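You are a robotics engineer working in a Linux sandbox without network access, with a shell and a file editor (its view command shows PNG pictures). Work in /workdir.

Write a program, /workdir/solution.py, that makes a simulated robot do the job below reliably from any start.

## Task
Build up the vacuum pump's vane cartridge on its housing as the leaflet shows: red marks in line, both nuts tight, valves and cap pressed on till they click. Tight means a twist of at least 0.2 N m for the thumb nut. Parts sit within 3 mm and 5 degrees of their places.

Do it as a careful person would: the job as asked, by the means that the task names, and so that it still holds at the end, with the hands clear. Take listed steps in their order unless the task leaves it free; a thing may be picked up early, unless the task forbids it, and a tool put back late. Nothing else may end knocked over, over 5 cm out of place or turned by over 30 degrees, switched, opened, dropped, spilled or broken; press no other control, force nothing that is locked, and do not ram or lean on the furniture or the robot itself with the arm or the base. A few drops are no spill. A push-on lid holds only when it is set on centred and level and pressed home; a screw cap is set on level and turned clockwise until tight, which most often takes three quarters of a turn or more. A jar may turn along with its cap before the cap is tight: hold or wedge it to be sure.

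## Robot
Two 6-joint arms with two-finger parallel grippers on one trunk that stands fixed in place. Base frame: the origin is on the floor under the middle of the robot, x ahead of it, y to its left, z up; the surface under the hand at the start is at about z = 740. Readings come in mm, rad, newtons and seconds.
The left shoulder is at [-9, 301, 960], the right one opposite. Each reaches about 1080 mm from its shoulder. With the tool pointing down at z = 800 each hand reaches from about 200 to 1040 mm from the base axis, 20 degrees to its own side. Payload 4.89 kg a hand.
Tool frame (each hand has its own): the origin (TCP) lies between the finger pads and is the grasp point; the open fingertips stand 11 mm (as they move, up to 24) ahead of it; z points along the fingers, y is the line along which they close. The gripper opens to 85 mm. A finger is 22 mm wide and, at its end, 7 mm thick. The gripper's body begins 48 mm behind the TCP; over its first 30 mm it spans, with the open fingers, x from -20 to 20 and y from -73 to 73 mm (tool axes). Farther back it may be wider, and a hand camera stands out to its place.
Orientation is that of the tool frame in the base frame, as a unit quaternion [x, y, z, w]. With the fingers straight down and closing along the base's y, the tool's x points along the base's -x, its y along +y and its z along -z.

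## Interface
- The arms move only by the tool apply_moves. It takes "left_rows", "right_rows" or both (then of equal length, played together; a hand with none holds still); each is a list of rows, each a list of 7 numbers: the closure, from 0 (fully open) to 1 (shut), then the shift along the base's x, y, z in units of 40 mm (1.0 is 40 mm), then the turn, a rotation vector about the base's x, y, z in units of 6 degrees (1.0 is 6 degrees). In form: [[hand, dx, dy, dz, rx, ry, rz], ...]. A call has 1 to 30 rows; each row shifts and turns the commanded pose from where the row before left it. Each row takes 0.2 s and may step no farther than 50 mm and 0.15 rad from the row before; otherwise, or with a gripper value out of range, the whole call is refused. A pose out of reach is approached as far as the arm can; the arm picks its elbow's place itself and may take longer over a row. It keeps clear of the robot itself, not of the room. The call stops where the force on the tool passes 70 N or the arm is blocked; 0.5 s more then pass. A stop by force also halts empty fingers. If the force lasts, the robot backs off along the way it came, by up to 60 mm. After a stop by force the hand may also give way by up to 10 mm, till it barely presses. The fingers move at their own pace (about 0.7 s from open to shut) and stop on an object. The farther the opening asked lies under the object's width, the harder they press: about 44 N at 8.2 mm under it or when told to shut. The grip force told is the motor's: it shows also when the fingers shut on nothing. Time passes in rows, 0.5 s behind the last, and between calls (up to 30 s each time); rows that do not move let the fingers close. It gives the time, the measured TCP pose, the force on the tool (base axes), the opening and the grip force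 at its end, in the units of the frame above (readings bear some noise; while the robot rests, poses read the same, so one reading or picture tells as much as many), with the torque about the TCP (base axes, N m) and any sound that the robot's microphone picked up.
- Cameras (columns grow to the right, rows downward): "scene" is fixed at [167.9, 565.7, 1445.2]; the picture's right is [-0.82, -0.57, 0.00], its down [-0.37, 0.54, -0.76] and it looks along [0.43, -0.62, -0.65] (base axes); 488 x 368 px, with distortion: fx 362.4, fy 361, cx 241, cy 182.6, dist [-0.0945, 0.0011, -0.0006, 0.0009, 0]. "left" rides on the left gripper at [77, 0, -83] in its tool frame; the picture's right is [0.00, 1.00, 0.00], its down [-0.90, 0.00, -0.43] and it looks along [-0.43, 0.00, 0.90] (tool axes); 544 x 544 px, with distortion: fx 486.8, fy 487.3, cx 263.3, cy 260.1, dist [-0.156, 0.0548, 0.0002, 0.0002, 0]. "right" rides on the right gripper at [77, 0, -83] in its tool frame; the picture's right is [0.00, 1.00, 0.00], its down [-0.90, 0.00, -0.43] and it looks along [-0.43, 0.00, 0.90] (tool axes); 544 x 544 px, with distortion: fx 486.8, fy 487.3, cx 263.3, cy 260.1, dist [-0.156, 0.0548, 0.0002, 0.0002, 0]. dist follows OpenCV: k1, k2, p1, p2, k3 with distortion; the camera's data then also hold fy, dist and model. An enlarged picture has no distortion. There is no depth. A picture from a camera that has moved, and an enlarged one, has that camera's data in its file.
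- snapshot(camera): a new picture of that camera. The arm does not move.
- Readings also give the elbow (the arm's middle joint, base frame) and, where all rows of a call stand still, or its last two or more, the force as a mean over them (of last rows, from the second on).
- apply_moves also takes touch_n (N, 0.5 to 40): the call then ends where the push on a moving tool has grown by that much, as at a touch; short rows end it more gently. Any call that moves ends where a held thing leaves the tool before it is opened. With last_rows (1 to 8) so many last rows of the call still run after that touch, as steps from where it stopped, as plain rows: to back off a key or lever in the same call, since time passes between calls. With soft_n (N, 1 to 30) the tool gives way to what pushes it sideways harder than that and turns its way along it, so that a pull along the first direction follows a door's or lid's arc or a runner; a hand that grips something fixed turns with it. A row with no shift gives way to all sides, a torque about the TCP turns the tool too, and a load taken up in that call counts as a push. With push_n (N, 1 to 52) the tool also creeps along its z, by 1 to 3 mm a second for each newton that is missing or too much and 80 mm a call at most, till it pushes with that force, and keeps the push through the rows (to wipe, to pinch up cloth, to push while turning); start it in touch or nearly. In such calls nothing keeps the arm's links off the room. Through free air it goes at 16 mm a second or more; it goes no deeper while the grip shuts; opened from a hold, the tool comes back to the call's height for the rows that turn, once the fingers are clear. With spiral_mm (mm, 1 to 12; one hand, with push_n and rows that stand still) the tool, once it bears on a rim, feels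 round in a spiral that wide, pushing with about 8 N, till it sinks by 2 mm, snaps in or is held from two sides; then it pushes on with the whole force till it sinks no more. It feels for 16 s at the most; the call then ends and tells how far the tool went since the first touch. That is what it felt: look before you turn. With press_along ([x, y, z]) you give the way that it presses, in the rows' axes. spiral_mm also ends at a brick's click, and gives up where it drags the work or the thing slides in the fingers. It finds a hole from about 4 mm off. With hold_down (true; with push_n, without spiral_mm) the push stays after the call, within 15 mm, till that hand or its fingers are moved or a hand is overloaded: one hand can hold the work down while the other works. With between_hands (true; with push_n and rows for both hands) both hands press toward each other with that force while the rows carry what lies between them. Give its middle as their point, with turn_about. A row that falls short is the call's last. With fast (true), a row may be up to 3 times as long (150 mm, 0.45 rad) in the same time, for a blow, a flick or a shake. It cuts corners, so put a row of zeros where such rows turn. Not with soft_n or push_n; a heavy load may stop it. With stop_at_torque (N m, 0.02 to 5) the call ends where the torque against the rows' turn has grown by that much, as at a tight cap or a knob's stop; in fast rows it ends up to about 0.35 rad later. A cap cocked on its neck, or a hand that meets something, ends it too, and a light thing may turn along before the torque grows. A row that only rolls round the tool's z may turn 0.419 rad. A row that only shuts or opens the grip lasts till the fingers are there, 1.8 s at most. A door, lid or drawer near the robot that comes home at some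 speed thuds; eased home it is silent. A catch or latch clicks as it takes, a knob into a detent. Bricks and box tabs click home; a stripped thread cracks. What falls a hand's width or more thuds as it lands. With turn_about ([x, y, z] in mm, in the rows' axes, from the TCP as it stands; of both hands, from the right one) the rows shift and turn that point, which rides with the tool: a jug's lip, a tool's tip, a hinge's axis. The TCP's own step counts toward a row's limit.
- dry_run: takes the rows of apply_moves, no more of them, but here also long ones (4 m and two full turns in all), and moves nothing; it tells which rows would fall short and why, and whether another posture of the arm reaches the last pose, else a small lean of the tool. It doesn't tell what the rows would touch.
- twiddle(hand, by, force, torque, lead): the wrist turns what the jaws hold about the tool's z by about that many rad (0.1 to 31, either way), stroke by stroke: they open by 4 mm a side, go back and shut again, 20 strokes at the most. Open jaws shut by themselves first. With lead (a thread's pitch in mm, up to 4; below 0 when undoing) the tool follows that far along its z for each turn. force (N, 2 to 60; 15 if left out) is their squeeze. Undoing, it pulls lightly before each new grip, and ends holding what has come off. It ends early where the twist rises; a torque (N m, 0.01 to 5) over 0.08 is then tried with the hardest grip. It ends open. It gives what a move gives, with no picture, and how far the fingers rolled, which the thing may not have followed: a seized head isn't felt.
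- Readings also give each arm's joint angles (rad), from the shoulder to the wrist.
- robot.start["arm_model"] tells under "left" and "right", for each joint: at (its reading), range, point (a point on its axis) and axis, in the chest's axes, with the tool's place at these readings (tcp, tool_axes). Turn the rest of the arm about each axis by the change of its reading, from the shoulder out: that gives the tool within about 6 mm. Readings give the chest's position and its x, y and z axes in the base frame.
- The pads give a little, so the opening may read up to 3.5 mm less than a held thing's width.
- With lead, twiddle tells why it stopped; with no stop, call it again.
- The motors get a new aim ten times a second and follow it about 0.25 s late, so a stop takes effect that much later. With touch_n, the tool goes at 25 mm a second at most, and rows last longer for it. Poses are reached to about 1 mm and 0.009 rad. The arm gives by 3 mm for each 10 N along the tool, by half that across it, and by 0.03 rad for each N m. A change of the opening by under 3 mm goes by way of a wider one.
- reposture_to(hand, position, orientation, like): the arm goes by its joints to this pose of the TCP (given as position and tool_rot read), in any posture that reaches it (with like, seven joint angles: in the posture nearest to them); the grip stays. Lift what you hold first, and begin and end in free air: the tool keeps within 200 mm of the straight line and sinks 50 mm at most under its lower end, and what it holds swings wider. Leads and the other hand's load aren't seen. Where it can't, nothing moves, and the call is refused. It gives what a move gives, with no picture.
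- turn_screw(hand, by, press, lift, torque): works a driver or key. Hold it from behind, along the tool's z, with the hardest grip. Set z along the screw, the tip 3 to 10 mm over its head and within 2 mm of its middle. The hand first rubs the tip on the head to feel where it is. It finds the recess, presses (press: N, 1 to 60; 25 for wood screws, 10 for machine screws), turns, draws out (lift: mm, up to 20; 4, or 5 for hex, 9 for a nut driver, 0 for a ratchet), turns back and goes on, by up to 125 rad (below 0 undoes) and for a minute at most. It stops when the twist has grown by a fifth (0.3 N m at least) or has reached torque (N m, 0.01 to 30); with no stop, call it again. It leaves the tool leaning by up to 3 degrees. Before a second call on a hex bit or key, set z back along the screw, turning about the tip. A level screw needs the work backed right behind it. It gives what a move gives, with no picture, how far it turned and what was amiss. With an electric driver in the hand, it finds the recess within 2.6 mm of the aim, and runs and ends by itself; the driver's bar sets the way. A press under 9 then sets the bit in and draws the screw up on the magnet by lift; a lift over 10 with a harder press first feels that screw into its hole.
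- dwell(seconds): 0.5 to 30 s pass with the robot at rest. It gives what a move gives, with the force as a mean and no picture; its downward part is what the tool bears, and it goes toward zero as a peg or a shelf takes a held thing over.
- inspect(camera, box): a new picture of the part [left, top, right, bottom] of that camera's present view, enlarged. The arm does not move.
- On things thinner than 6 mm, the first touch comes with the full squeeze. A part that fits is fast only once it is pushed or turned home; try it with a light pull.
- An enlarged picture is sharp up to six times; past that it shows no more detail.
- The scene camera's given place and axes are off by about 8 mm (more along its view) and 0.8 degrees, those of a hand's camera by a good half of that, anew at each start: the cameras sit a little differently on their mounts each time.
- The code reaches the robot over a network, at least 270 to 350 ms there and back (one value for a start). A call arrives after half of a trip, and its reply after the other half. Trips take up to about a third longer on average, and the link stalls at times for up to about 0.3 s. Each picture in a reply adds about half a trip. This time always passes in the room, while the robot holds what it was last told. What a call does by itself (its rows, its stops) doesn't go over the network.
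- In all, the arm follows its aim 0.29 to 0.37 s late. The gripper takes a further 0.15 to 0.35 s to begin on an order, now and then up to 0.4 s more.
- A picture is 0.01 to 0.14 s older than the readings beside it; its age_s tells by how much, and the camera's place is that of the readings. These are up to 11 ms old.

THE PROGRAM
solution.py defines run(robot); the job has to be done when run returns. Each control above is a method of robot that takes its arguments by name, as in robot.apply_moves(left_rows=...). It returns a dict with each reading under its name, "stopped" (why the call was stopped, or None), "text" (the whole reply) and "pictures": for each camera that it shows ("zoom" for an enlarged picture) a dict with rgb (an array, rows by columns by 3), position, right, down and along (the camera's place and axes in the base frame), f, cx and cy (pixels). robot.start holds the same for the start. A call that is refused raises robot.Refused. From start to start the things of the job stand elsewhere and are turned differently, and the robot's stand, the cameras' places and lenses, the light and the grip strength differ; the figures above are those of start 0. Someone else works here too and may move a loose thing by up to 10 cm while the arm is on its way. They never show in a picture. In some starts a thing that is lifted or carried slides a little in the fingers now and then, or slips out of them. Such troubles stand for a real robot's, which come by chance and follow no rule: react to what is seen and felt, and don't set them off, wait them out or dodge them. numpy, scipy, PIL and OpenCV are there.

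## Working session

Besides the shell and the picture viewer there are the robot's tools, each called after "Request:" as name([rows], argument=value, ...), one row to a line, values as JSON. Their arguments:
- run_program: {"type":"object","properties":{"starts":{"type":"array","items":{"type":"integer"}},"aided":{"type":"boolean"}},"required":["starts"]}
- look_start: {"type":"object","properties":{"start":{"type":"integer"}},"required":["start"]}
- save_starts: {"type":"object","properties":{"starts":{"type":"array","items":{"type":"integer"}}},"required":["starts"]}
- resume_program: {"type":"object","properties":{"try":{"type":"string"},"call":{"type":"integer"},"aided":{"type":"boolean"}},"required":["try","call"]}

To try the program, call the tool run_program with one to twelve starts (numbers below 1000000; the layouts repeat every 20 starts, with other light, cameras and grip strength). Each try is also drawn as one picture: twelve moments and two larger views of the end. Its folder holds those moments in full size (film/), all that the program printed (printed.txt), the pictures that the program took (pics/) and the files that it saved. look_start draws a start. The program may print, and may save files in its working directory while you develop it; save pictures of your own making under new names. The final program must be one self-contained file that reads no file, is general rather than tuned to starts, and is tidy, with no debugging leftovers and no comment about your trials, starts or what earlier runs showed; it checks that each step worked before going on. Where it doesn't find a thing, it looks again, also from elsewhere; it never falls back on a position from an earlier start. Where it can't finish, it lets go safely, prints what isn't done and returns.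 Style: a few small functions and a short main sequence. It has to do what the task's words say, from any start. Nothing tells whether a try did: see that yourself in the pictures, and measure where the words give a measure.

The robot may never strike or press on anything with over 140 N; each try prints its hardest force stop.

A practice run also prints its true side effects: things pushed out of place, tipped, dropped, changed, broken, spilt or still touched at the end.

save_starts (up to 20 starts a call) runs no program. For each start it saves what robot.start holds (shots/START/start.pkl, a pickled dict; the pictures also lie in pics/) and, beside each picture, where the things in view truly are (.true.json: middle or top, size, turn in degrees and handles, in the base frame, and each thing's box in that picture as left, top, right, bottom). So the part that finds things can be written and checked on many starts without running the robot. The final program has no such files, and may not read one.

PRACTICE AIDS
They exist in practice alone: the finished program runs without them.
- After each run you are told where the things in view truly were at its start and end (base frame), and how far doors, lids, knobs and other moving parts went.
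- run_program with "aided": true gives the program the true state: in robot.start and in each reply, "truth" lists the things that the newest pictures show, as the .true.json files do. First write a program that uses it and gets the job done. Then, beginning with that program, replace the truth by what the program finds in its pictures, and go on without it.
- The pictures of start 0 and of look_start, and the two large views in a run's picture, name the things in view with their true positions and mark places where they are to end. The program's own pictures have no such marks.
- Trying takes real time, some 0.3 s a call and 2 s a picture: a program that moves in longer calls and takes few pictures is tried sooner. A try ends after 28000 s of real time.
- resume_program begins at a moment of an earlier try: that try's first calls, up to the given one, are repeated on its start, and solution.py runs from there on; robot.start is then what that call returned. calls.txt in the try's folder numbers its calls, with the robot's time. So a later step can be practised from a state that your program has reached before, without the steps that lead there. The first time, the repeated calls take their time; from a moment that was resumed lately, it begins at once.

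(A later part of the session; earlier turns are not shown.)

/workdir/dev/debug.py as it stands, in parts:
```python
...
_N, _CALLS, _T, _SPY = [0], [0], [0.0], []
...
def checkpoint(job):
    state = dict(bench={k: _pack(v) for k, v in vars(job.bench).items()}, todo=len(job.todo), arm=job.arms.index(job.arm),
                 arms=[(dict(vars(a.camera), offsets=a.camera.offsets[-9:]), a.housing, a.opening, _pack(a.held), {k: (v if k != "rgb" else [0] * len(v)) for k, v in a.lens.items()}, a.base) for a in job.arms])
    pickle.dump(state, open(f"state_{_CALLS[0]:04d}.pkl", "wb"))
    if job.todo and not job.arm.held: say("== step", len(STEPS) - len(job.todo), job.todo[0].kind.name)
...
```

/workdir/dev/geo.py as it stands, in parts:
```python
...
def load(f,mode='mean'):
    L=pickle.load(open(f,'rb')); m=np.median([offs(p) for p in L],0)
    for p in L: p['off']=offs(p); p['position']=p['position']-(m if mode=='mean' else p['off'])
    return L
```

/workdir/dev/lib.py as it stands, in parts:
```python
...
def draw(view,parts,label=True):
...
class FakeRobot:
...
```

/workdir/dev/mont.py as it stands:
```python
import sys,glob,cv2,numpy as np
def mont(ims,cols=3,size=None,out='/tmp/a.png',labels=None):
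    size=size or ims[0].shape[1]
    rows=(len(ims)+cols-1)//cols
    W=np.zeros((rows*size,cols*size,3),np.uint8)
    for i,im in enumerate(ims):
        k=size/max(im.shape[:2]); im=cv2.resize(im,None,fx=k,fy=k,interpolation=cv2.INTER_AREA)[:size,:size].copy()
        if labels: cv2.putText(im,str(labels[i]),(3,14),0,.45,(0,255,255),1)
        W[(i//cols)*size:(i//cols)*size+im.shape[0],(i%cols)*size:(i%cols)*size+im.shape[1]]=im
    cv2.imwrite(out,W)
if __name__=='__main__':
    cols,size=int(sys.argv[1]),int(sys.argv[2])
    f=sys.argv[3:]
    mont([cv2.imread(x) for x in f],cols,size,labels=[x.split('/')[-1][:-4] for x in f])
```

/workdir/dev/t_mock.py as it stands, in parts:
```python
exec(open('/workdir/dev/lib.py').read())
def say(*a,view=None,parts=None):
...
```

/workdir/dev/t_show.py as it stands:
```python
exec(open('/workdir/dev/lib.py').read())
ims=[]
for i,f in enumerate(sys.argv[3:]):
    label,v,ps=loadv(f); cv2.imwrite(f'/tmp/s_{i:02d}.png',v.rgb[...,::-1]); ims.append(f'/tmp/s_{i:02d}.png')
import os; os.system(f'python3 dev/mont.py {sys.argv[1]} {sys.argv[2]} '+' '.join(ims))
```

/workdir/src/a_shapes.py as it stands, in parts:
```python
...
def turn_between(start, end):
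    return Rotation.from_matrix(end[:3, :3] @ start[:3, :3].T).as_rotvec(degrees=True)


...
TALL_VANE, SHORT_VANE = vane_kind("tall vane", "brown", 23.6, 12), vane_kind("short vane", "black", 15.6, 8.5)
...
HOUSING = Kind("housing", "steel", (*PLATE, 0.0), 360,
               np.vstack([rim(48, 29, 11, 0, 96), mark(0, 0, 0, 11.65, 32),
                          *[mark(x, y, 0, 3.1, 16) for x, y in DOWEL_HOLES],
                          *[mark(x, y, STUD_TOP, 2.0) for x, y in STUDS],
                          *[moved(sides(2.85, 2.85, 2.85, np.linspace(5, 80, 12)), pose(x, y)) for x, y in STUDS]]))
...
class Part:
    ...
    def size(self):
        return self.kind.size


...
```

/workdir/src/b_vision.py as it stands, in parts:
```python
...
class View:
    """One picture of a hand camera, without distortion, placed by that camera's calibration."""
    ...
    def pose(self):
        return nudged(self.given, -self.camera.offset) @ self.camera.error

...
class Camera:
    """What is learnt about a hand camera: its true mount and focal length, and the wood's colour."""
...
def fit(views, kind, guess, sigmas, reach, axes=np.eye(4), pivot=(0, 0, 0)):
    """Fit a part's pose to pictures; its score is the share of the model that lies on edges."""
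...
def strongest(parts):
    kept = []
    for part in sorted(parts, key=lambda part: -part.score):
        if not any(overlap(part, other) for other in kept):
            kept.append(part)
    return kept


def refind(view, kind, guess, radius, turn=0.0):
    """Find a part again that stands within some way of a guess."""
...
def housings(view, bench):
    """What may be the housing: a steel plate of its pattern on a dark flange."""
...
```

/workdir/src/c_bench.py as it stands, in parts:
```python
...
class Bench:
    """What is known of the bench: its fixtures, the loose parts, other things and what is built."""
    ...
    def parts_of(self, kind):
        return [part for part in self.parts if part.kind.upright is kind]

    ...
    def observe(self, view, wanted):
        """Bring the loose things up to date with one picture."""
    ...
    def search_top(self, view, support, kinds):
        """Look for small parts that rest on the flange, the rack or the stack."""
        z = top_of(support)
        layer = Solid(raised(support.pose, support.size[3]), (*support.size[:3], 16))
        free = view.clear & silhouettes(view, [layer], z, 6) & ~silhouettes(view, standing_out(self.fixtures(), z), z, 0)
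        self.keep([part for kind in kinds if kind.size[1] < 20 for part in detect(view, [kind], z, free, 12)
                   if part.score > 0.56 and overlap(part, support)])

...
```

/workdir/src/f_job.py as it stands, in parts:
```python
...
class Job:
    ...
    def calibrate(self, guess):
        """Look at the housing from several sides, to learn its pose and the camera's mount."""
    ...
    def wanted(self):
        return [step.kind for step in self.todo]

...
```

```bash
cd /workdir && cut -c1-200 runs/013_start23/printed.txt | grep -v '^\.\.\.\.' | sed 's/  */ /g' | sed -n 151,225p; python3 dev/t_show.py 4 400 runs/013_start23/v0{11,14,26,27,28,29,13,25}.pkl
```

```text
c370 1224s ! twiddle the twist at the wrist rose to the torque asked for [] 
c370 1224s twiddled 882.00 the twist at the wrist rose to the torque asked for 4.01 
c373 1229s check thumb nut True [-0.06 0.15 0.56] 0.00 0.88 [v53] T:[([800.0, -17.0, 747.0], 0), ([716.0, -23.0, 859.0], 0)]
c373 1229s rotor [0.08 0.43] -0.97 
c373 1229s == step 16 thumb nut 
c377 1240s look thumb nut 15 right [799.38 -17.25 739.84] [0.64 0.54 0. ] 0.83 [v54]
c380 1249s gripped 23.20 room 6.00 grip [ 0. 0. 29.91] 0 37.90 slip [-0.18 -0.79 -1.75] 
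c382 1254s in hand 23.20 [ 0.69 0.24 -0.17] [ 0.04 -0.51 -0. ] 0.70 [ 1.32 0.15 -0.85] [ 0.1 0.09 -0.01] 0.73 [v55]
c383 1257s off by [ 0.29 0.36 -0.5 ] [ 0.29 -0.3 0.1 ] 
c384 1260s lowered 0.40 
c385 1327s twiddled 883.50 None 18.50 
c386 1391s twiddled 881.10 None 15.71 
c387 1442s ! twiddle it turns too hard, or the strokes slip, at about 0.39 N m [] 
c387 1442s twiddled 881.10 it turns too hard, or the strokes slip, at about 0.39 N m 6.74 
c390 1447s check thumb nut False [-0.02 0.21 0.31] 0.00 0.91 [v56] T:[([716.0, -97.0, 859.0], 0), ([716.0, -23.0, 859.0], 0)]
c394 1457s look thumb nut 15 right [716.03 -96.94 852.15] [0.24 0. 0. ] 0.83 [v57]
c397 1465s gripped 25.00 room 6.00 grip [ 0. 0. 29.91] 0 37.90 slip [-0.43 0.39 -1.86] 
c398 1467s lowered -5.49 
c399 1532s twiddled 879.60 None 15.18 
c400 1604s twiddled 879.40 None 15.71 
c401 1677s twiddled 878.40 None 15.71 
c402 1748s twiddled 877.90 None 15.71 
c405 1757s check thumb nut False [-0.19 0.13 0.31] 0.00 0.89 [v58] T:[([716.0, -97.0, 859.0], 0), ([716.0, -23.0, 859.0], 0)]
c409 1766s look thumb nut 15 right [715.96 -96.77 852.15] [ 0.14 -0. 0. ] 0.81 [v59]
c413 1777s gripped 24.30 room 6.00 grip [ 0. 0. 29.91] 0 37.90 slip [-0.68 0.52 0.45] 
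c414 1778s lowered -5.69 
c415 1824s ! twiddle it turns too hard, or the strokes slip, at about 0.38 N m [] 
c415 1824s twiddled 881.80 it turns too hard, or the strokes slip, at about 0.38 N m 8.20 
c418 1832s check thumb nut False [-0.05 0.19 0.26] 0.00 0.87 [v60] T:[([716.0, -97.0, 859.0], 0), ([716.0, -23.0, 859.0], 0)]
c422 1841s look thumb nut 15 right [716.02 -96.91 852.1 ] [0.14 0.25 0. ] 0.82 [v61]
c425 1850s gripped 24.60 room 6.00 grip [ 0. 0. 29.91] 0 37.90 slip [ 0.51 -0.96 -0.1 ] 
c426 1851s lowered -5.54 
c427 1922s ! twiddle it turns too hard, or the strokes slip, at about 0.36 N m [] 
c427 1922s twiddled 880.60 it turns too hard, or the strokes slip, at about 0.36 N m 14.47 
c430 1930s check thumb nut False [-0.03 0.31 0.38] 0.00 0.87 [v62] T:[([716.0, -97.0, 859.0], 0), ([716.0, -23.0, 859.0], 0)]
c434 1940s look thumb nut 15 right [716.14 -96.93 852.22] [-0. 0.01 0. ] 0.83 [v63]
c437 1948s gripped 24.50 room 6.00 grip [ 0. 0. 29.91] 0 37.90 slip [-0.02 0.19 0.17] 
c438 1950s lowered -5.52 
c439 1981s ! twiddle it turns too hard, or the strokes slip, at about 0.37 N m [] 
c439 1981s twiddled 882.10 it turns too hard, or the strokes slip, at about 0.37 N m 5.06 
c442 1989s check thumb nut False [-0.06 0.12 0.54] 0.00 0.88 [v64] T:[([716.0, -97.0, 859.0], 0), ([716.0, -23.0, 859.0], 0)]
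c446 1999s look thumb nut 15 right [715.95 -96.91 852.37] [-0.11 0.05 0. ] 0.84 [v65]
c450 2009s gripped 23.90 room 6.00 grip [ 0. 0. 29.91] 0 37.90 slip [ 0.23 1.53 -0.18] 
c451 2011s lowered -5.46 
c452 2072s twiddled 881.40 None 15.18 
c453 2144s twiddled 880.30 None 15.71 
c454 2188s ! twiddle it turns too hard, or the strokes slip, at about 0.38 N m [] 
c454 2188s twiddled 880.20 it turns too hard, or the strokes slip, at about 0.38 N m 5.58 
c457 2197s check thumb nut False [-0.05 0.08 0.33] 0.00 0.88 [v66] T:[([716.0, -97.0, 859.0], 0), ([716.0, -23.0, 859.0], 0)]
c461 2208s look thumb nut 15 right [715.91 -96.91 852.17] [-0.02 0.3 0. ] 0.80 [v67]
c464 2217s gripped 23.70 room 6.00 grip [ 0. 0. 29.91] 0 37.90 slip [-0.11 0.51 -0.27] 
c465 2219s lowered -5.58 
c466 2248s ! twiddle the twist at the wrist rose to the torque asked for [] 
c466 2248s twiddled 881.70 the twist at the wrist rose to the torque asked for 3.89 
c469 2254s check thumb nut True [-0.06 0.04 0.37] 0.00 0.85 [v68] T:[([716.0, -97.0, 859.0], 0), ([716.0, -23.0, 859.0], 0)]
c469 2254s rotor [0.08 0.43] -0.97 
c469 2254s == step 17 bearing cap 
c473 2282s look bearing cap 12 right [661.64 14.31 739.84] [-0.01 0.55 0. ] 0.87 [v69]
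c477 2292s gripped 24.30 room 2.74 grip [ 1.56 -0. 27.94] 0 37.30 slip [-0.2 -1. -0.37] 
c479 2296s in hand 24.30 [ 0.37 0.25 -0.36] [-0.09 -0.01 -0.02] 0.80 [ 0.5 0.22 -0.54] [-0.07 0.11 -0.02] 0.81 [v70]
c483 2308s off by [ 0.52 0.38 -0. ] [-0.06 0.41 0.12] 
c484 2311s lowered 1.39 
c485 2314s ! apply_moves [('heard', 'snap')] 
c485 2314s pressed 22 867.40 1 
c489 2324s check bearing cap True [ 0.35 -0.23 0.16] 0.00 0.96 [v71] T:[]
c489 2324s rotor [0.08 0.43] -0.97 
c489 2324s == step 18 exhaust valve 
c493 2342s look exhaust valve 12 right [ 375.24 -206.31 739.84] [0.59 0.43 0. ] 0.89 [v72]
c497 2352s gripped 13.80 room 6.00 grip [ 7. -0. 30.2] 0 27 slip [0.58 0.52 0.36] 
c499 2358s in hand 13.80 [ 0.21 0.23 -0.27] [0.15 0.18 0.06] 0.86 [ 0.27 0.23 -0.36] [0.15 0.2 0.1 ] 0.86 [v73]
c504 2371s off by [-0.57 0.28 0.08] [ 0.22 -0.12 -0.09] 
c505 2374s lowered 1.00 
c506 2377s ! apply_moves [('heard', 'snap')] 
c506 2377s pressed 22 872.10 1 
c510 2385s check exhaust valve True [ 0.15 0.05 -0.18] 0.00 0.96 [v74] T:[([777.0, -77.0, 746.0], 0)]
```

View /tmp/a.png

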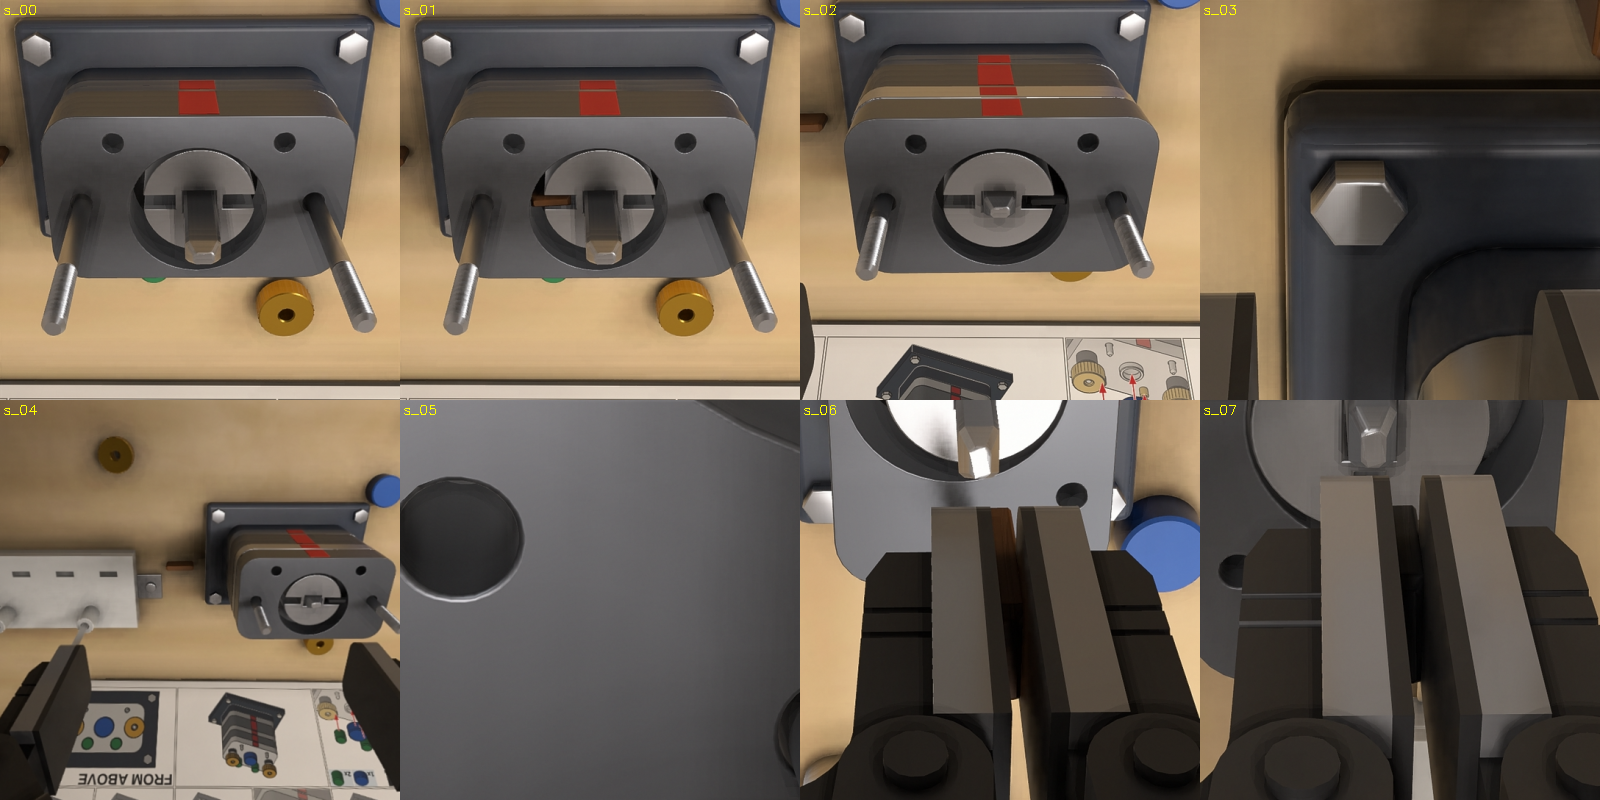

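```bash
cd /workdir && f() { grep -v '^\.\.\.\.' $1 | grep -v -E 'rotor \[|off by|in hand' | sed 's/  */ /g; s/ T:.*//' | cut -c1-170; }; f runs/013_start32/printed.txt | sed -n 4,110p
```

```text
c48 85s == step 0 shaft seal 
c52 95s look shaft seal 8 left [835.2 160.11 739.18] [0.48 0.17 0. ] 0.93 [v1]
c56 106s gripped 21.90 room 6.00 grip [ 0. 0. 27.54] 0 35 slip [ 0.18 -0.13 -0.64] 
c66 133s lowered 0.84 
c70 143s check shaft seal True [-0.13 -0.32 -0.64] 0.00 0.31 [v3]
c70 143s == step 1 tall rotor 
c75 161s look tall rotor 23.80 right [512.13 5.3 739.18] [0.66 0.21 0. ] 0.66 [v4]
c78 170s gripped 35.00 room 6.00 grip [ 0. 0. 34.93] 0 48.40 slip [-0.16 -0.68 2.3 ] 
c85 193s lowered -0.10 
c89 202s check tall rotor True [ 0.37 -0.98 1.68] -0.04 0.74 [v6]
c89 202s == step 2 tall stator 
c93 215s look tall stator 24.00 right [ 690.72 -124.34 739.18] [-0.07 0.35 0. ] 0.65 [v7]
c96 225s gripped 57.80 room 6.00 grip [ 0. -0. 27.68] 0 71.00 slip [ 1.36 -0.07 0.94] 
c101 240s lowered 62.80 
c102 248s wiggled [-0.51 0.69 14.6 ] [-0.24 -0.08 0.11] 
c103 255s wiggled [-0.51 -0.11 0.1 ] [ 0. 0.16 -0.13] 
c107 266s check tall stator True [ 0.32 -0.7 0.49] -0.16 0.72 [v9]
c107 266s == step 3 tall vane 
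c111 280s look tall vane 23.60 right [ 827.86 -206.65 751.18] [0.24 0.65 0. ] 0.79 [v10]
c116 292s gripped 4.40 room 2.21 grip [ 4. -0. 35.61] 0 16.90 slip [ 0.32 0.11 -0.59] 
c124 315s lowered 0.14 
c128 325s check tall vane True [ 0.12 0. -0.07] 0.06 0.55 [v12]
c128 325s == step 4 tall vane 
c132 339s look tall vane 23.60 right [ 827.79 -242.65 751.18] [0.25 0.87 0. ] 0.81 [v13]
c136 350s gripped 4.00 room 0.44 grip [-3. 0. 35.61] 0 16.90 slip [0.37 0.53 0.21] 
c143 370s lowered -0.06 
c147 382s check tall vane True [0.57 0.08 0.05] -0.31 0.73 [v15]
c147 382s == step 5 middle plate 
c152 399s look middle plate 10.00 left [924.24 239.78 739.18] [ 0.33 -0.27 0. ] 0.75 [v16]
c156 411s gripped 58.00 room 6.00 grip [ 0. -0. 21.68] 0 71.00 slip [-1.1 0.81 0.21] 
c160 427s lowered 36.50 
c161 434s wiggled [-0.21 0.85 0.6 ] [-0. 0. -0.1] 
c165 446s check middle plate True [-0.21 -0.14 0.39] -0.22 0.74 [v18]
c165 446s == step 6 short rotor 
c170 464s look short rotor 15.80 right [694.7 105.96 739.18] [0.63 0.21 0. ] 0.74 [v19]
c173 473s gripped 35.90 room 6.00 grip [ 0. -0. 26.93] 0 48.40 slip [ 0.06 1.09 -0.11] 
c174 476s ! apply_moves stopped in row 9 (right hand): the held thing left the tool; the commanded pose is now the measured one [] 
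the short rotor has left the fingers
c174 476s recover [717. 72.9 907.7] 25.30 
c183 498s look short rotor 15.80 right [712.83 80.56 739.18] [0.46 0.27 0. ] 0.72 [v21]
c187 509s gripped 35.20 room 6.00 grip [ 0. -0. 26.93] 0 48.40 slip [-0.21 0.01 -0.21] 
c192 526s lowered -0.10 
c196 535s check short rotor True [ 0.58 -1.34 1.55] 0.17 0.83 [v23]
c196 535s == step 7 short stator 
c201 552s look short stator 16.00 left [649.72 261.7 739.18] [0.06 0.41 0. ] 0.69 [v24]
c205 563s gripped 57.90 room 6.00 grip [ 0. -0. 22.68] 0 71.00 slip [ 0.72 0.68 -0.78] 
c206 567s ! apply_moves stopped in row 10 (left hand): the held thing left the tool; the commanded pose is now the measured one [('heard', 'thud')] 
the short stator has left the fingers
c206 567s recover [694.4 179.3 907.7] 48.20 
c210 576s search short stator [((48.0, 29.0, 11.0, 16.0), array([649., 257., 739.]), 0.89)] [v25]
c215 590s look short stator 16.00 left [648.57 257.39 739.18] [ 0.1 -0.27 0. ] 0.73 [v26]
c219 601s gripped 57.90 room 6.00 grip [ 0. -0. 22.68] 0 71.00 slip [1.31 0.05 0.22] 
c224 616s lowered 28.70 
c225 624s wiggled [-0.31 0.04 0.2 ] [ 0.16 -0. 0.06] 
c229 635s check short stator True [ 0.23 -0.29 0.28] -0.09 0.80 [v28]
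c229 635s == step 8 short vane 
c232 647s search short vane [((6.25, 1.95, 0.5, 15.6), array([ 614., -257., 739.]), 0.67)] [v29]
c233 647s search short vane [((6.25, 1.95, 0.5, 15.6), array([ 614., -257., 739.]), 0.67)] [v30]
c235 657s search short vane [((6.25, 1.95, 0.5, 15.6), array([ 614., -257., 739.]), 0.67), ((6.25, 1.95, 0.5, 15.6), array([ 943., -334., 739.]), 0.66)] [v31]
c240 675s look short vane 15.60 right [ 614.47 -256.03 739.18] [-0.11 -0.47 0. ] 0.72 [v32]
c244 686s gripped 12.70 room 6.00 grip [-6. 0. 31.3] 0 25.50 slip [ 0.18 -0.45 -0.38] 
c248 701s lowered 0.10 
c255 720s look short vane 15.60 right [ 698.4 -106.43 739.18] [ 0.32 -0.24 0. ] 0.87 [v34]
c259 731s gripped 4.20 room 6.00 grip [-5. -0. 31.11] 0 16.90 slip [ 0.55 -0.38 0.61] 
c260 734s ! apply_moves stopped in row 9 (right hand): the held thing left the tool; the commanded pose is now the measured one [] 
the short vane has left the fingers
c260 734s recover [778.3 -59.8 914.4] 0.10 
c264 744s check short vane False [0.72 0.2 0.49] -0.31 0.66 [v35]
c264 744s == step 9 short vane 
c269 759s look short vane 15.60 right [ 942.82 -332.92 739.18] [0.28 0.33 0. ] 0.87 [v36]
c275 774s gripped 3.90 room 6.00 grip [-4. 0. 31.11] 0 16.90 slip [-0.04 -0.23 0.41] 
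c281 791s lowered -0.06 
c285 802s check short vane True [0.15 0.02 0.02] 0.11 0.50 [v38]
c285 802s == step 10 end cover 
c289 813s look end cover 12.00 right [527.93 -96.6 739.18] [ 0.53 -0.04 0. ] 0.61 [v39]
c292 821s gripped 57.80 room 6.00 grip [ 0. -0. 21.68] 0 71.00 slip [-0.18 1.03 -0.35] 
c297 838s lowered 12.50 
c298 845s wiggled [-0.11 -0.46 12.5 ] [-0. 0. 0.03] 
c299 853s wiggled [-0.11 -0.06 -0.1 ] [-0.16 0. -0.13] 
c303 864s check end cover True [ 0.45 -0.5 1.03] -0.20 0.77 [v41]
c303 864s == step 11 dowel pin 
c307 875s look dowel pin 84.00 right [ 863.83 -224.71 751.58] [0.81 0.69 0. ] 0.57 [v42]
c311 886s gripped 4.90 room 6.00 grip [ 0. -0. 99.05] 0 18.00 slip [ 0.34 -0.46 -0.23] 
c319 911s lowered 0.11 
c323 920s check dowel pin True [-0.17 -0.17 -0.95] 0.00 0.52 [v44]
c323 920s == step 12 dowel pin 
c327 931s look dowel pin 84.00 right [ 863.69 -296.71 751.58] [0.9 0.24 0. ] 0.60 [v45]
c330 940s gripped 4.70 room 6.00 grip [ 0. -0. 99.05] 0 18.00 slip [-0.24 -0.49 0.37] 
c338 965s lowered 0.28 
c342 974s check dowel pin True [0.16 0.02 0.72] 0.00 0.32 [v47]
c342 974s == step 13 spacer collar 
c346 985s look spacer collar 10 right [ 621.74 -273.75 739.18] [0.62 0.01 0. ] 0.80 [v48]
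c349 994s gripped 14.50 room 6.00 grip [ 0. 0. 26.18] 0 29 slip [ 0.8 0.38 -0.16] 
c353 1007s lowered -1.10 
c357 1016s check spacer collar True [0.26 0.56 0.36] 0.00 0.56 [v50]
c357 1016s == step 14 spacer collar 
c361 1027s look spacer collar 10 right [ 609.13 -197.57 739.18] [0.45 0.24 0. ] 0.87 [v51]
the fingers met something beside the spacer collar
c363 1034s recover [ 609.6 -194.4 768.2] 29.30 
c369 1049s look spacer collar 10 right [ 609.22 -197.23 739.18] [ 0.12 -0.49 0. ] 0.93 [v52]
c372 1058s gripped 14.70 room 4.60 grip [-1.56 0. 26.18] 0 29 slip [-0.63 0.76 0.74] 
c377 1074s lowered -0.50 
c381 1081s check spacer collar True [0.48 0.45 0.39] 0.00 0.62 [v54]
c381 1081s == step 15 thumb nut 
c385 1093s look thumb nut 15 right [ 891.31 -362.83 739.18] [ 0.17 -0.1 0. ] 0.70 [v55]
c388 1102s gripped 24.40 room 6.00 grip [ 0. -0. 29.91] 0 37.90 slip [-0.17 -1.15 0.32] 
c394 1119s lowered 0.20 
```

```bash
cd /workdir && f() { grep -v '^\.\.\.\.' $1 | grep -v -E 'rotor \[|off by|in hand|gripped|look |lowered -?0' | sed 's/  */ /g; s/ T:.*//' | cut -c1-150; }; f runs/013_start27/printed.txt | sed -n 4,110p; grep -h SLID runs/013_*/printed.txt | cut -c1-200;  f runs/013_start32/printed.txt | grep -E 'twid'
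```

```text
c48 82s == step 0 shaft seal 
c67 136s check shaft seal True [ 0.03 -0.08 -1.44] 0.00 0.58 [v3]
c67 136s == step 1 tall rotor 
c84 186s check tall rotor True [ 0.35 -1.19 1.5 ] 0.18 0.65 [v6]
c84 186s == step 2 tall stator 
c96 225s lowered 12.20 
c97 232s wiggled [-0.18 0.16 0.2 ] [ 0. 0.32 -0.11] 
c101 243s check tall stator True [ 0.04 -0.35 0.26] 0.02 0.69 [v9]
c101 243s == step 3 tall vane 
c121 298s check tall vane True [ 0.36 0.09 -0.52] 0.89 0.73 [v12]
c121 298s == step 4 tall vane 
c138 345s check tall vane True [ 0.28 -0.06 0.25] -2.28 0.58 [v15]
c138 345s == step 5 middle plate 
c154 392s lowered 38.50 
c155 400s wiggled [-0.36 -0.08 2.1 ] [-0.24 -0.08 0.18] 
c159 410s check middle plate True [-0.59 -0.7 0.78] -0.11 0.76 [v18]
c159 410s == step 6 short rotor 
c175 456s check short rotor True [-0.29 -0.85 1.7 ] 0.24 0.86 [v21]
c175 456s == step 7 short stator 
the short stator is not where it seemed to be
c180 473s recover [667.4 5.1 800.1] 71.20 
c184 484s search short stator [((48.0, 29.0, 11.0, 16.0), array([753., 45., 739.]), 0.77)] [v23]
c200 526s lowered 28.30 
c201 534s wiggled [-0.08 -0.17 0.3 ] [-0.24 -0.08 -0.11] 
c205 544s check short stator True [-0.08 -0.4 0.33] -0.23 0.79 [v26]
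c205 544s == step 8 short vane 
c221 589s check short vane True [0.46 0.19 0.63] 0.34 0.70 [v29]
c221 589s == step 9 short vane 
c235 629s lowered 5.61 
c236 636s wiggled [-0.42 -1.08 -0.09] [-0.41 -0.08 0.03] 
c240 647s check short vane True [-0.33 0.12 -0.09] -1.02 0.66 [v32]
c240 647s == step 10 end cover 
c253 683s lowered 12.60 
c254 691s wiggled [-0.08 0.02 -0. ] [ 0.41 -0.08 0.21] 
c258 702s check end cover True [ 0.15 -0.56 0.69] 0.30 0.79 [v35]
c258 702s == step 11 dowel pin 
c276 750s check dowel pin True [-0.45 -0.01 0.68] 0.00 0.58 [v38]
c276 750s == step 12 dowel pin 
c292 795s check dowel pin True [-0.09 -0.01 -0.33] 0.00 0.41 [v41]
c292 795s == step 13 spacer collar 
c294 800s search spacer collar [((8, 8, 8, 10), array([ 785., -453., 739.]), 0.66), ((8, 8, 8, 10), array([754., -85., 739.]), 0.48)] [v42]
c311 844s check spacer collar True [-0.53 0.33 0. ] 0.00 0.56 [v45]
c311 844s == step 14 spacer collar 
c328 891s check spacer collar True [ 0.01 0.56 -0.21] 0.00 0.61 [v48]
c328 891s == step 15 thumb nut 
c341 988s twiddled 886.10 None 18.33 
c342 1053s twiddled 884.00 None 15.71 
c343 1090s ! twiddle the twist at the wrist rose to the torque asked for [] 
c343 1090s twiddled 883.20 the twist at the wrist rose to the torque asked for 4.68 
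c346 1095s check thumb nut True [-0.03 0.03 0.16] 0.00 0.80 [v51]
c346 1095s == step 16 thumb nut 
c372 1231s twiddled 886.80 None 18.33 
c373 1293s twiddled 884.70 None 15.71 
c374 1330s ! twiddle the twist at the wrist rose to the torque asked for [] 
c374 1330s twiddled 884.60 the twist at the wrist rose to the torque asked for 4.22 
c377 1336s check thumb nut True [0.14 0.15 0.17] 0.00 0.79 [v56]
c377 1336s == step 17 bearing cap 
c388 1369s lowered 1.40 
c389 1372s ! apply_moves [('heard', 'snap')] 
c389 1372s pressed 22 869.30 1 
c393 1382s check bearing cap True [-0.27 -0.08 0.09] 0.00 0.92 [v59]
c393 1382s == step 18 exhaust valve 
c404 1430s lowered 1.00 
c405 1432s ! apply_moves [('heard', 'snap')] 
c405 1432s pressed 22 870.30 1 
c409 1440s check exhaust valve True [ 0.07 0.01 -0.21] 0.00 0.92 [v62]
c409 1440s == step 19 exhaust valve 
c422 1481s lowered 1.50 
c423 1484s ! apply_moves [('heard', 'snap')] 
c423 1484s pressed 22 871.40 1 
c427 1493s check exhaust valve True [ 0.09 0.07 -0.43] 0.00 0.86 [v65]
c428 1499s cpu 166.48 
c395 1188s twiddled 885.20 None 18.33 
c396 1254s twiddled 882.60 None 15.71 
c397 1292s ! twiddle the twist at the wrist rose to the torque asked for [] 
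c397 1292s twiddled 881.80 the twist at the wrist rose to the torque asked for 4.12 
c416 1413s twiddled 885.90 None 18.33 
c417 1478s twiddled 884.20 None 15.71 
c418 1516s ! twiddle the twist at the wrist rose to the torque asked for [] 
c418 1516s twiddled 884.30 the twist at the wrist rose to the torque asked for 4.12 
```

```bash
cd /workdir && ls runs/013_start21/pics | head -12; cat runs/013_start21/pics/003_right.json 2>/dev/null || true; cat runs/013_start27/pics/$(ls runs/013_start27/pics | grep json | sed -n 14p); sed -n 1,30p runs/013_start27/calls.txt | tr '\n' ';'
```

```text
000_left.json
000_left.png
000_right.json
000_right.png
000_scene.json
000_scene.png
003_right.json
003_right.png
006_right.json
006_right.png
008_right.json
008_right.png
{"position": [389.3, -170.9, 1175.0], "right": [-0.0002, 1.0, -0.0019], "down": [0.964, 0.0006, 0.2658], "along": [0.2658, -0.0017, -0.964], "f": 486.8, "cx": 263.3, "cy": 260.1, "fy": 487.3, "dist": [-0.156, 0.0548, 0.0002, 0.0002, 0], "model": "radial", "age_s": 0.092}{"position": [522.9, -137.7, 943.4], "right": [-0.1942, 0.9809, -0.0014], "down": [0.6874, 0.137, 0.7132], "along": [0.6999, 0.1375, -0.7009], "f": 730.6, "cx": 423.7, "cy": 249.3, "age_s": 0.03}1 2.6 s apply_moves;2 5.1 s apply_moves;3 5.4 s snapshot;4 7.8 s apply_moves;5 8.1 s snapshot;6 10.8 s apply_moves;7 11.1 s snapshot;8 13.2 s apply_moves;9 13.6 s snapshot;10 15.7 s apply_moves;11 16.1 s snapshot;12 18.2 s apply_moves;13 18.5 s snapshot;14 20.8 s apply_moves;15 21.1 s snapshot;16 23.1 s apply_moves;17 23.5 s snapshot;18 33.9 s apply_moves;19 34.2 s inspect;20 37.5 s apply_moves;21 37.9 s inspect;22 41.4 s apply_moves;23 41.8 s inspect;24 43.6 s apply_moves;25 44.0 s inspect;26 47.5 s apply_moves;27 47.8 s inspect;28 53.2 s apply_moves;29 55.0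 s apply_moves;30 55.3 s snapshot;
```

```bash
cd /workdir && cat >> dev/lib.py <<'EOF'
def loadpic(f):
    p=json.load(open(f[:-4]+'.json')); p['rgb']=cv2.imread(f)[...,::-1].copy(); return p
def replay_views(d):
    fs=[f for f in sorted(glob.glob(d+'/pics/*.png')) if not f.split('/')[-1].startswith('000')][:23]
    C=[Camera(),Camera()]
    return [View(loadpic(f),C[i>=13]) for i,f in enumerate(fs)]
def truth_of(k):
    import os
    T={}
    for f in glob.glob(f'/workdir/shots/{k%20}/pics/*.true.json'):
        j=json.load(open(f))
        for t in (j if isinstance(j,list) else j.get('things',[])): T[(t['name'],*t['centre'])]=t
    return list(T.values())
EOF
cat > dev/t_map.py <<'EOF'
exec(open('/workdir/dev/lib.py').read())
import multiprocessing as mp, resource
def one(d):
    k=int(d.split('start')[1]); T=[time.process_time()]; M=[]
    def tick(): T.append(time.process_time()); M.append(resource.getrusage(0).ru_maxrss//1024)
    A=replay_views(d); V=A[:8]+A[13:18]; tick()
    h=strongest([p for v in V[:8] for p in housings(v,740.)])[0]; tick()
    H=calibrate(A[8:13],h.pose); L=calibrate(A[18:],H.pose); tick()
    j=Job(FakeRobot(k%20)); j.bench=b=Bench(H.pose,V); tick()
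    j.arms[0].housing,j.arms[1].housing=H.pose,L.pose
    for v in V+A[8:13]+A[18:]: b.observe(v,j.wanted())
    tick()
    for v in A[8:13]+A[18:]: b.search_top(v,b.flange,[SHORT_VANE])
    tick()
    s=f"{k}: R {H.pose[:3,3]} L {L.pose[:3,3]} t {np.diff(T).round()} mem {M}\n   "
    for kd in dict.fromkeys(j.wanted()):
        if len(b.parts_of(kd))!=j.wanted().count(kd): s+=f"{kd.name} {[(round(float(p.score),2),*p.pose[:3,3].astype(int).tolist()) for p in b.parts_of(kd)]}; "
    import os; os.makedirs('/workdir/dev/maps',exist_ok=True); os.chdir('/workdir/dev/maps'); _CALLS[0]=k; checkpoint(j); os.chdir('/workdir')
    return s+' clutter '+str([(*c.pose[:2,3].astype(int).tolist(),int(2*c.size[0]),int(2*c.size[1])) for c in b.clutter if c.pose[1,3]<270])
with mp.Pool(2,maxtasksperchild=1) as P:
    for s in P.imap(one,[sorted(glob.glob(f'runs/*_start{k}'))[-1] for k in sys.argv[1:]]): print(s,flush=True)
EOF
export OMP_NUM_THREADS=1 OPENBLAS_NUM_THREADS=1; time python3 dev/t_map.py 21 23
```

```text
21: R [715.79 -60.8  779.3 ] L [715.01 -59.04 775.03] t [ 1.  5.  3. 14. 34. 12.] mem [181, 261, 302, 332, 448, 532]
   tall rotor []; tall stator []; middle plate [(0.46, 602, 219, 739), (0.43, 627, 106, 739)]; short rotor [(0.74, 704, 200, 739), (0.66, 721, 277, 739)]; short stator []; exhaust valve [(0.86, 637, 5, 739)];  clutter [(517, 81, 15, 6), (751, 89, 93, 57), (759, 46, 76, 40), (698, -155, 13, 12), (686, 81, 6, 9), (739, -156, 21, 6)]
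23: R [716.96 -59.76 779.43] L [715.98 -61.06 780.02] t [ 1.  6.  3. 13. 27. 16.] mem [181, 273, 314, 342, 412, 510]
   short vane [(0.68, 618, -385, 739), (0.6, 609, 31, 739), (0.57, 748, -124, 751)];  clutter []
real	1m10.877s
user	2m11.665s
sys	0m4.886s
```

```bash
cd /workdir && cat > /tmp/t1.py <<'EOF'
exec(open('/workdir/dev/lib.py').read())
A=replay_views('runs/013_start21'); V=A[:8]+A[13:18]
h=strongest([p for v in V[:8] for p in housings(v,740.)])[0]
H=calibrate(A[8:13],h.pose)
seen=[fit([view], HOUSING, refind(view, HOUSING, H.pose, 18, 2).pose, (5, 5, 8, 1, 1, 2), 3) for view in A[18:]]
print([(s.pose[:3,3],round(s.score,2)) for s in seen])
ims=[draw(v,[s]) for v,s in zip(A[18:],seen)]
L=calibrate(A[18:],H.pose); c=A[18].camera; print(L.pose[:3,3],c.error[:3,3],turn_between(np.eye(4),c.error),c.scale)
print([round(fit([v],HOUSING,L.pose,np.zeros(6),0).score,2) for v in A[18:]])
mont(ims+[draw(v,[L]) for v in A[18:]],5,330)
EOF
export OMP_NUM_THREADS=1 OPENBLAS_NUM_THREADS=1; python3 /tmp/t1.py
```

```text
[(array([714.46, -59.94, 777.74]), np.float64(0.32)), (array([714.23, -61.01, 780.34]), np.float64(0.37)), (array([707.8 , -45.9 , 781.78]), np.float64(0.34)), (array([710.22, -59.61, 777.69]), np.float64(0.35)), (array([715.68, -57.9 , 777.87]), np.float64(0.42))]
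[715.01 -59.04 775.03] [-3.98 -8.41  0.81] [-2.03  1.24  0.86] 1.000262509350531
[np.float64(0.28), np.float64(0.19), np.float64(0.15), np.float64(0.28), np.float64(0.34)]
```

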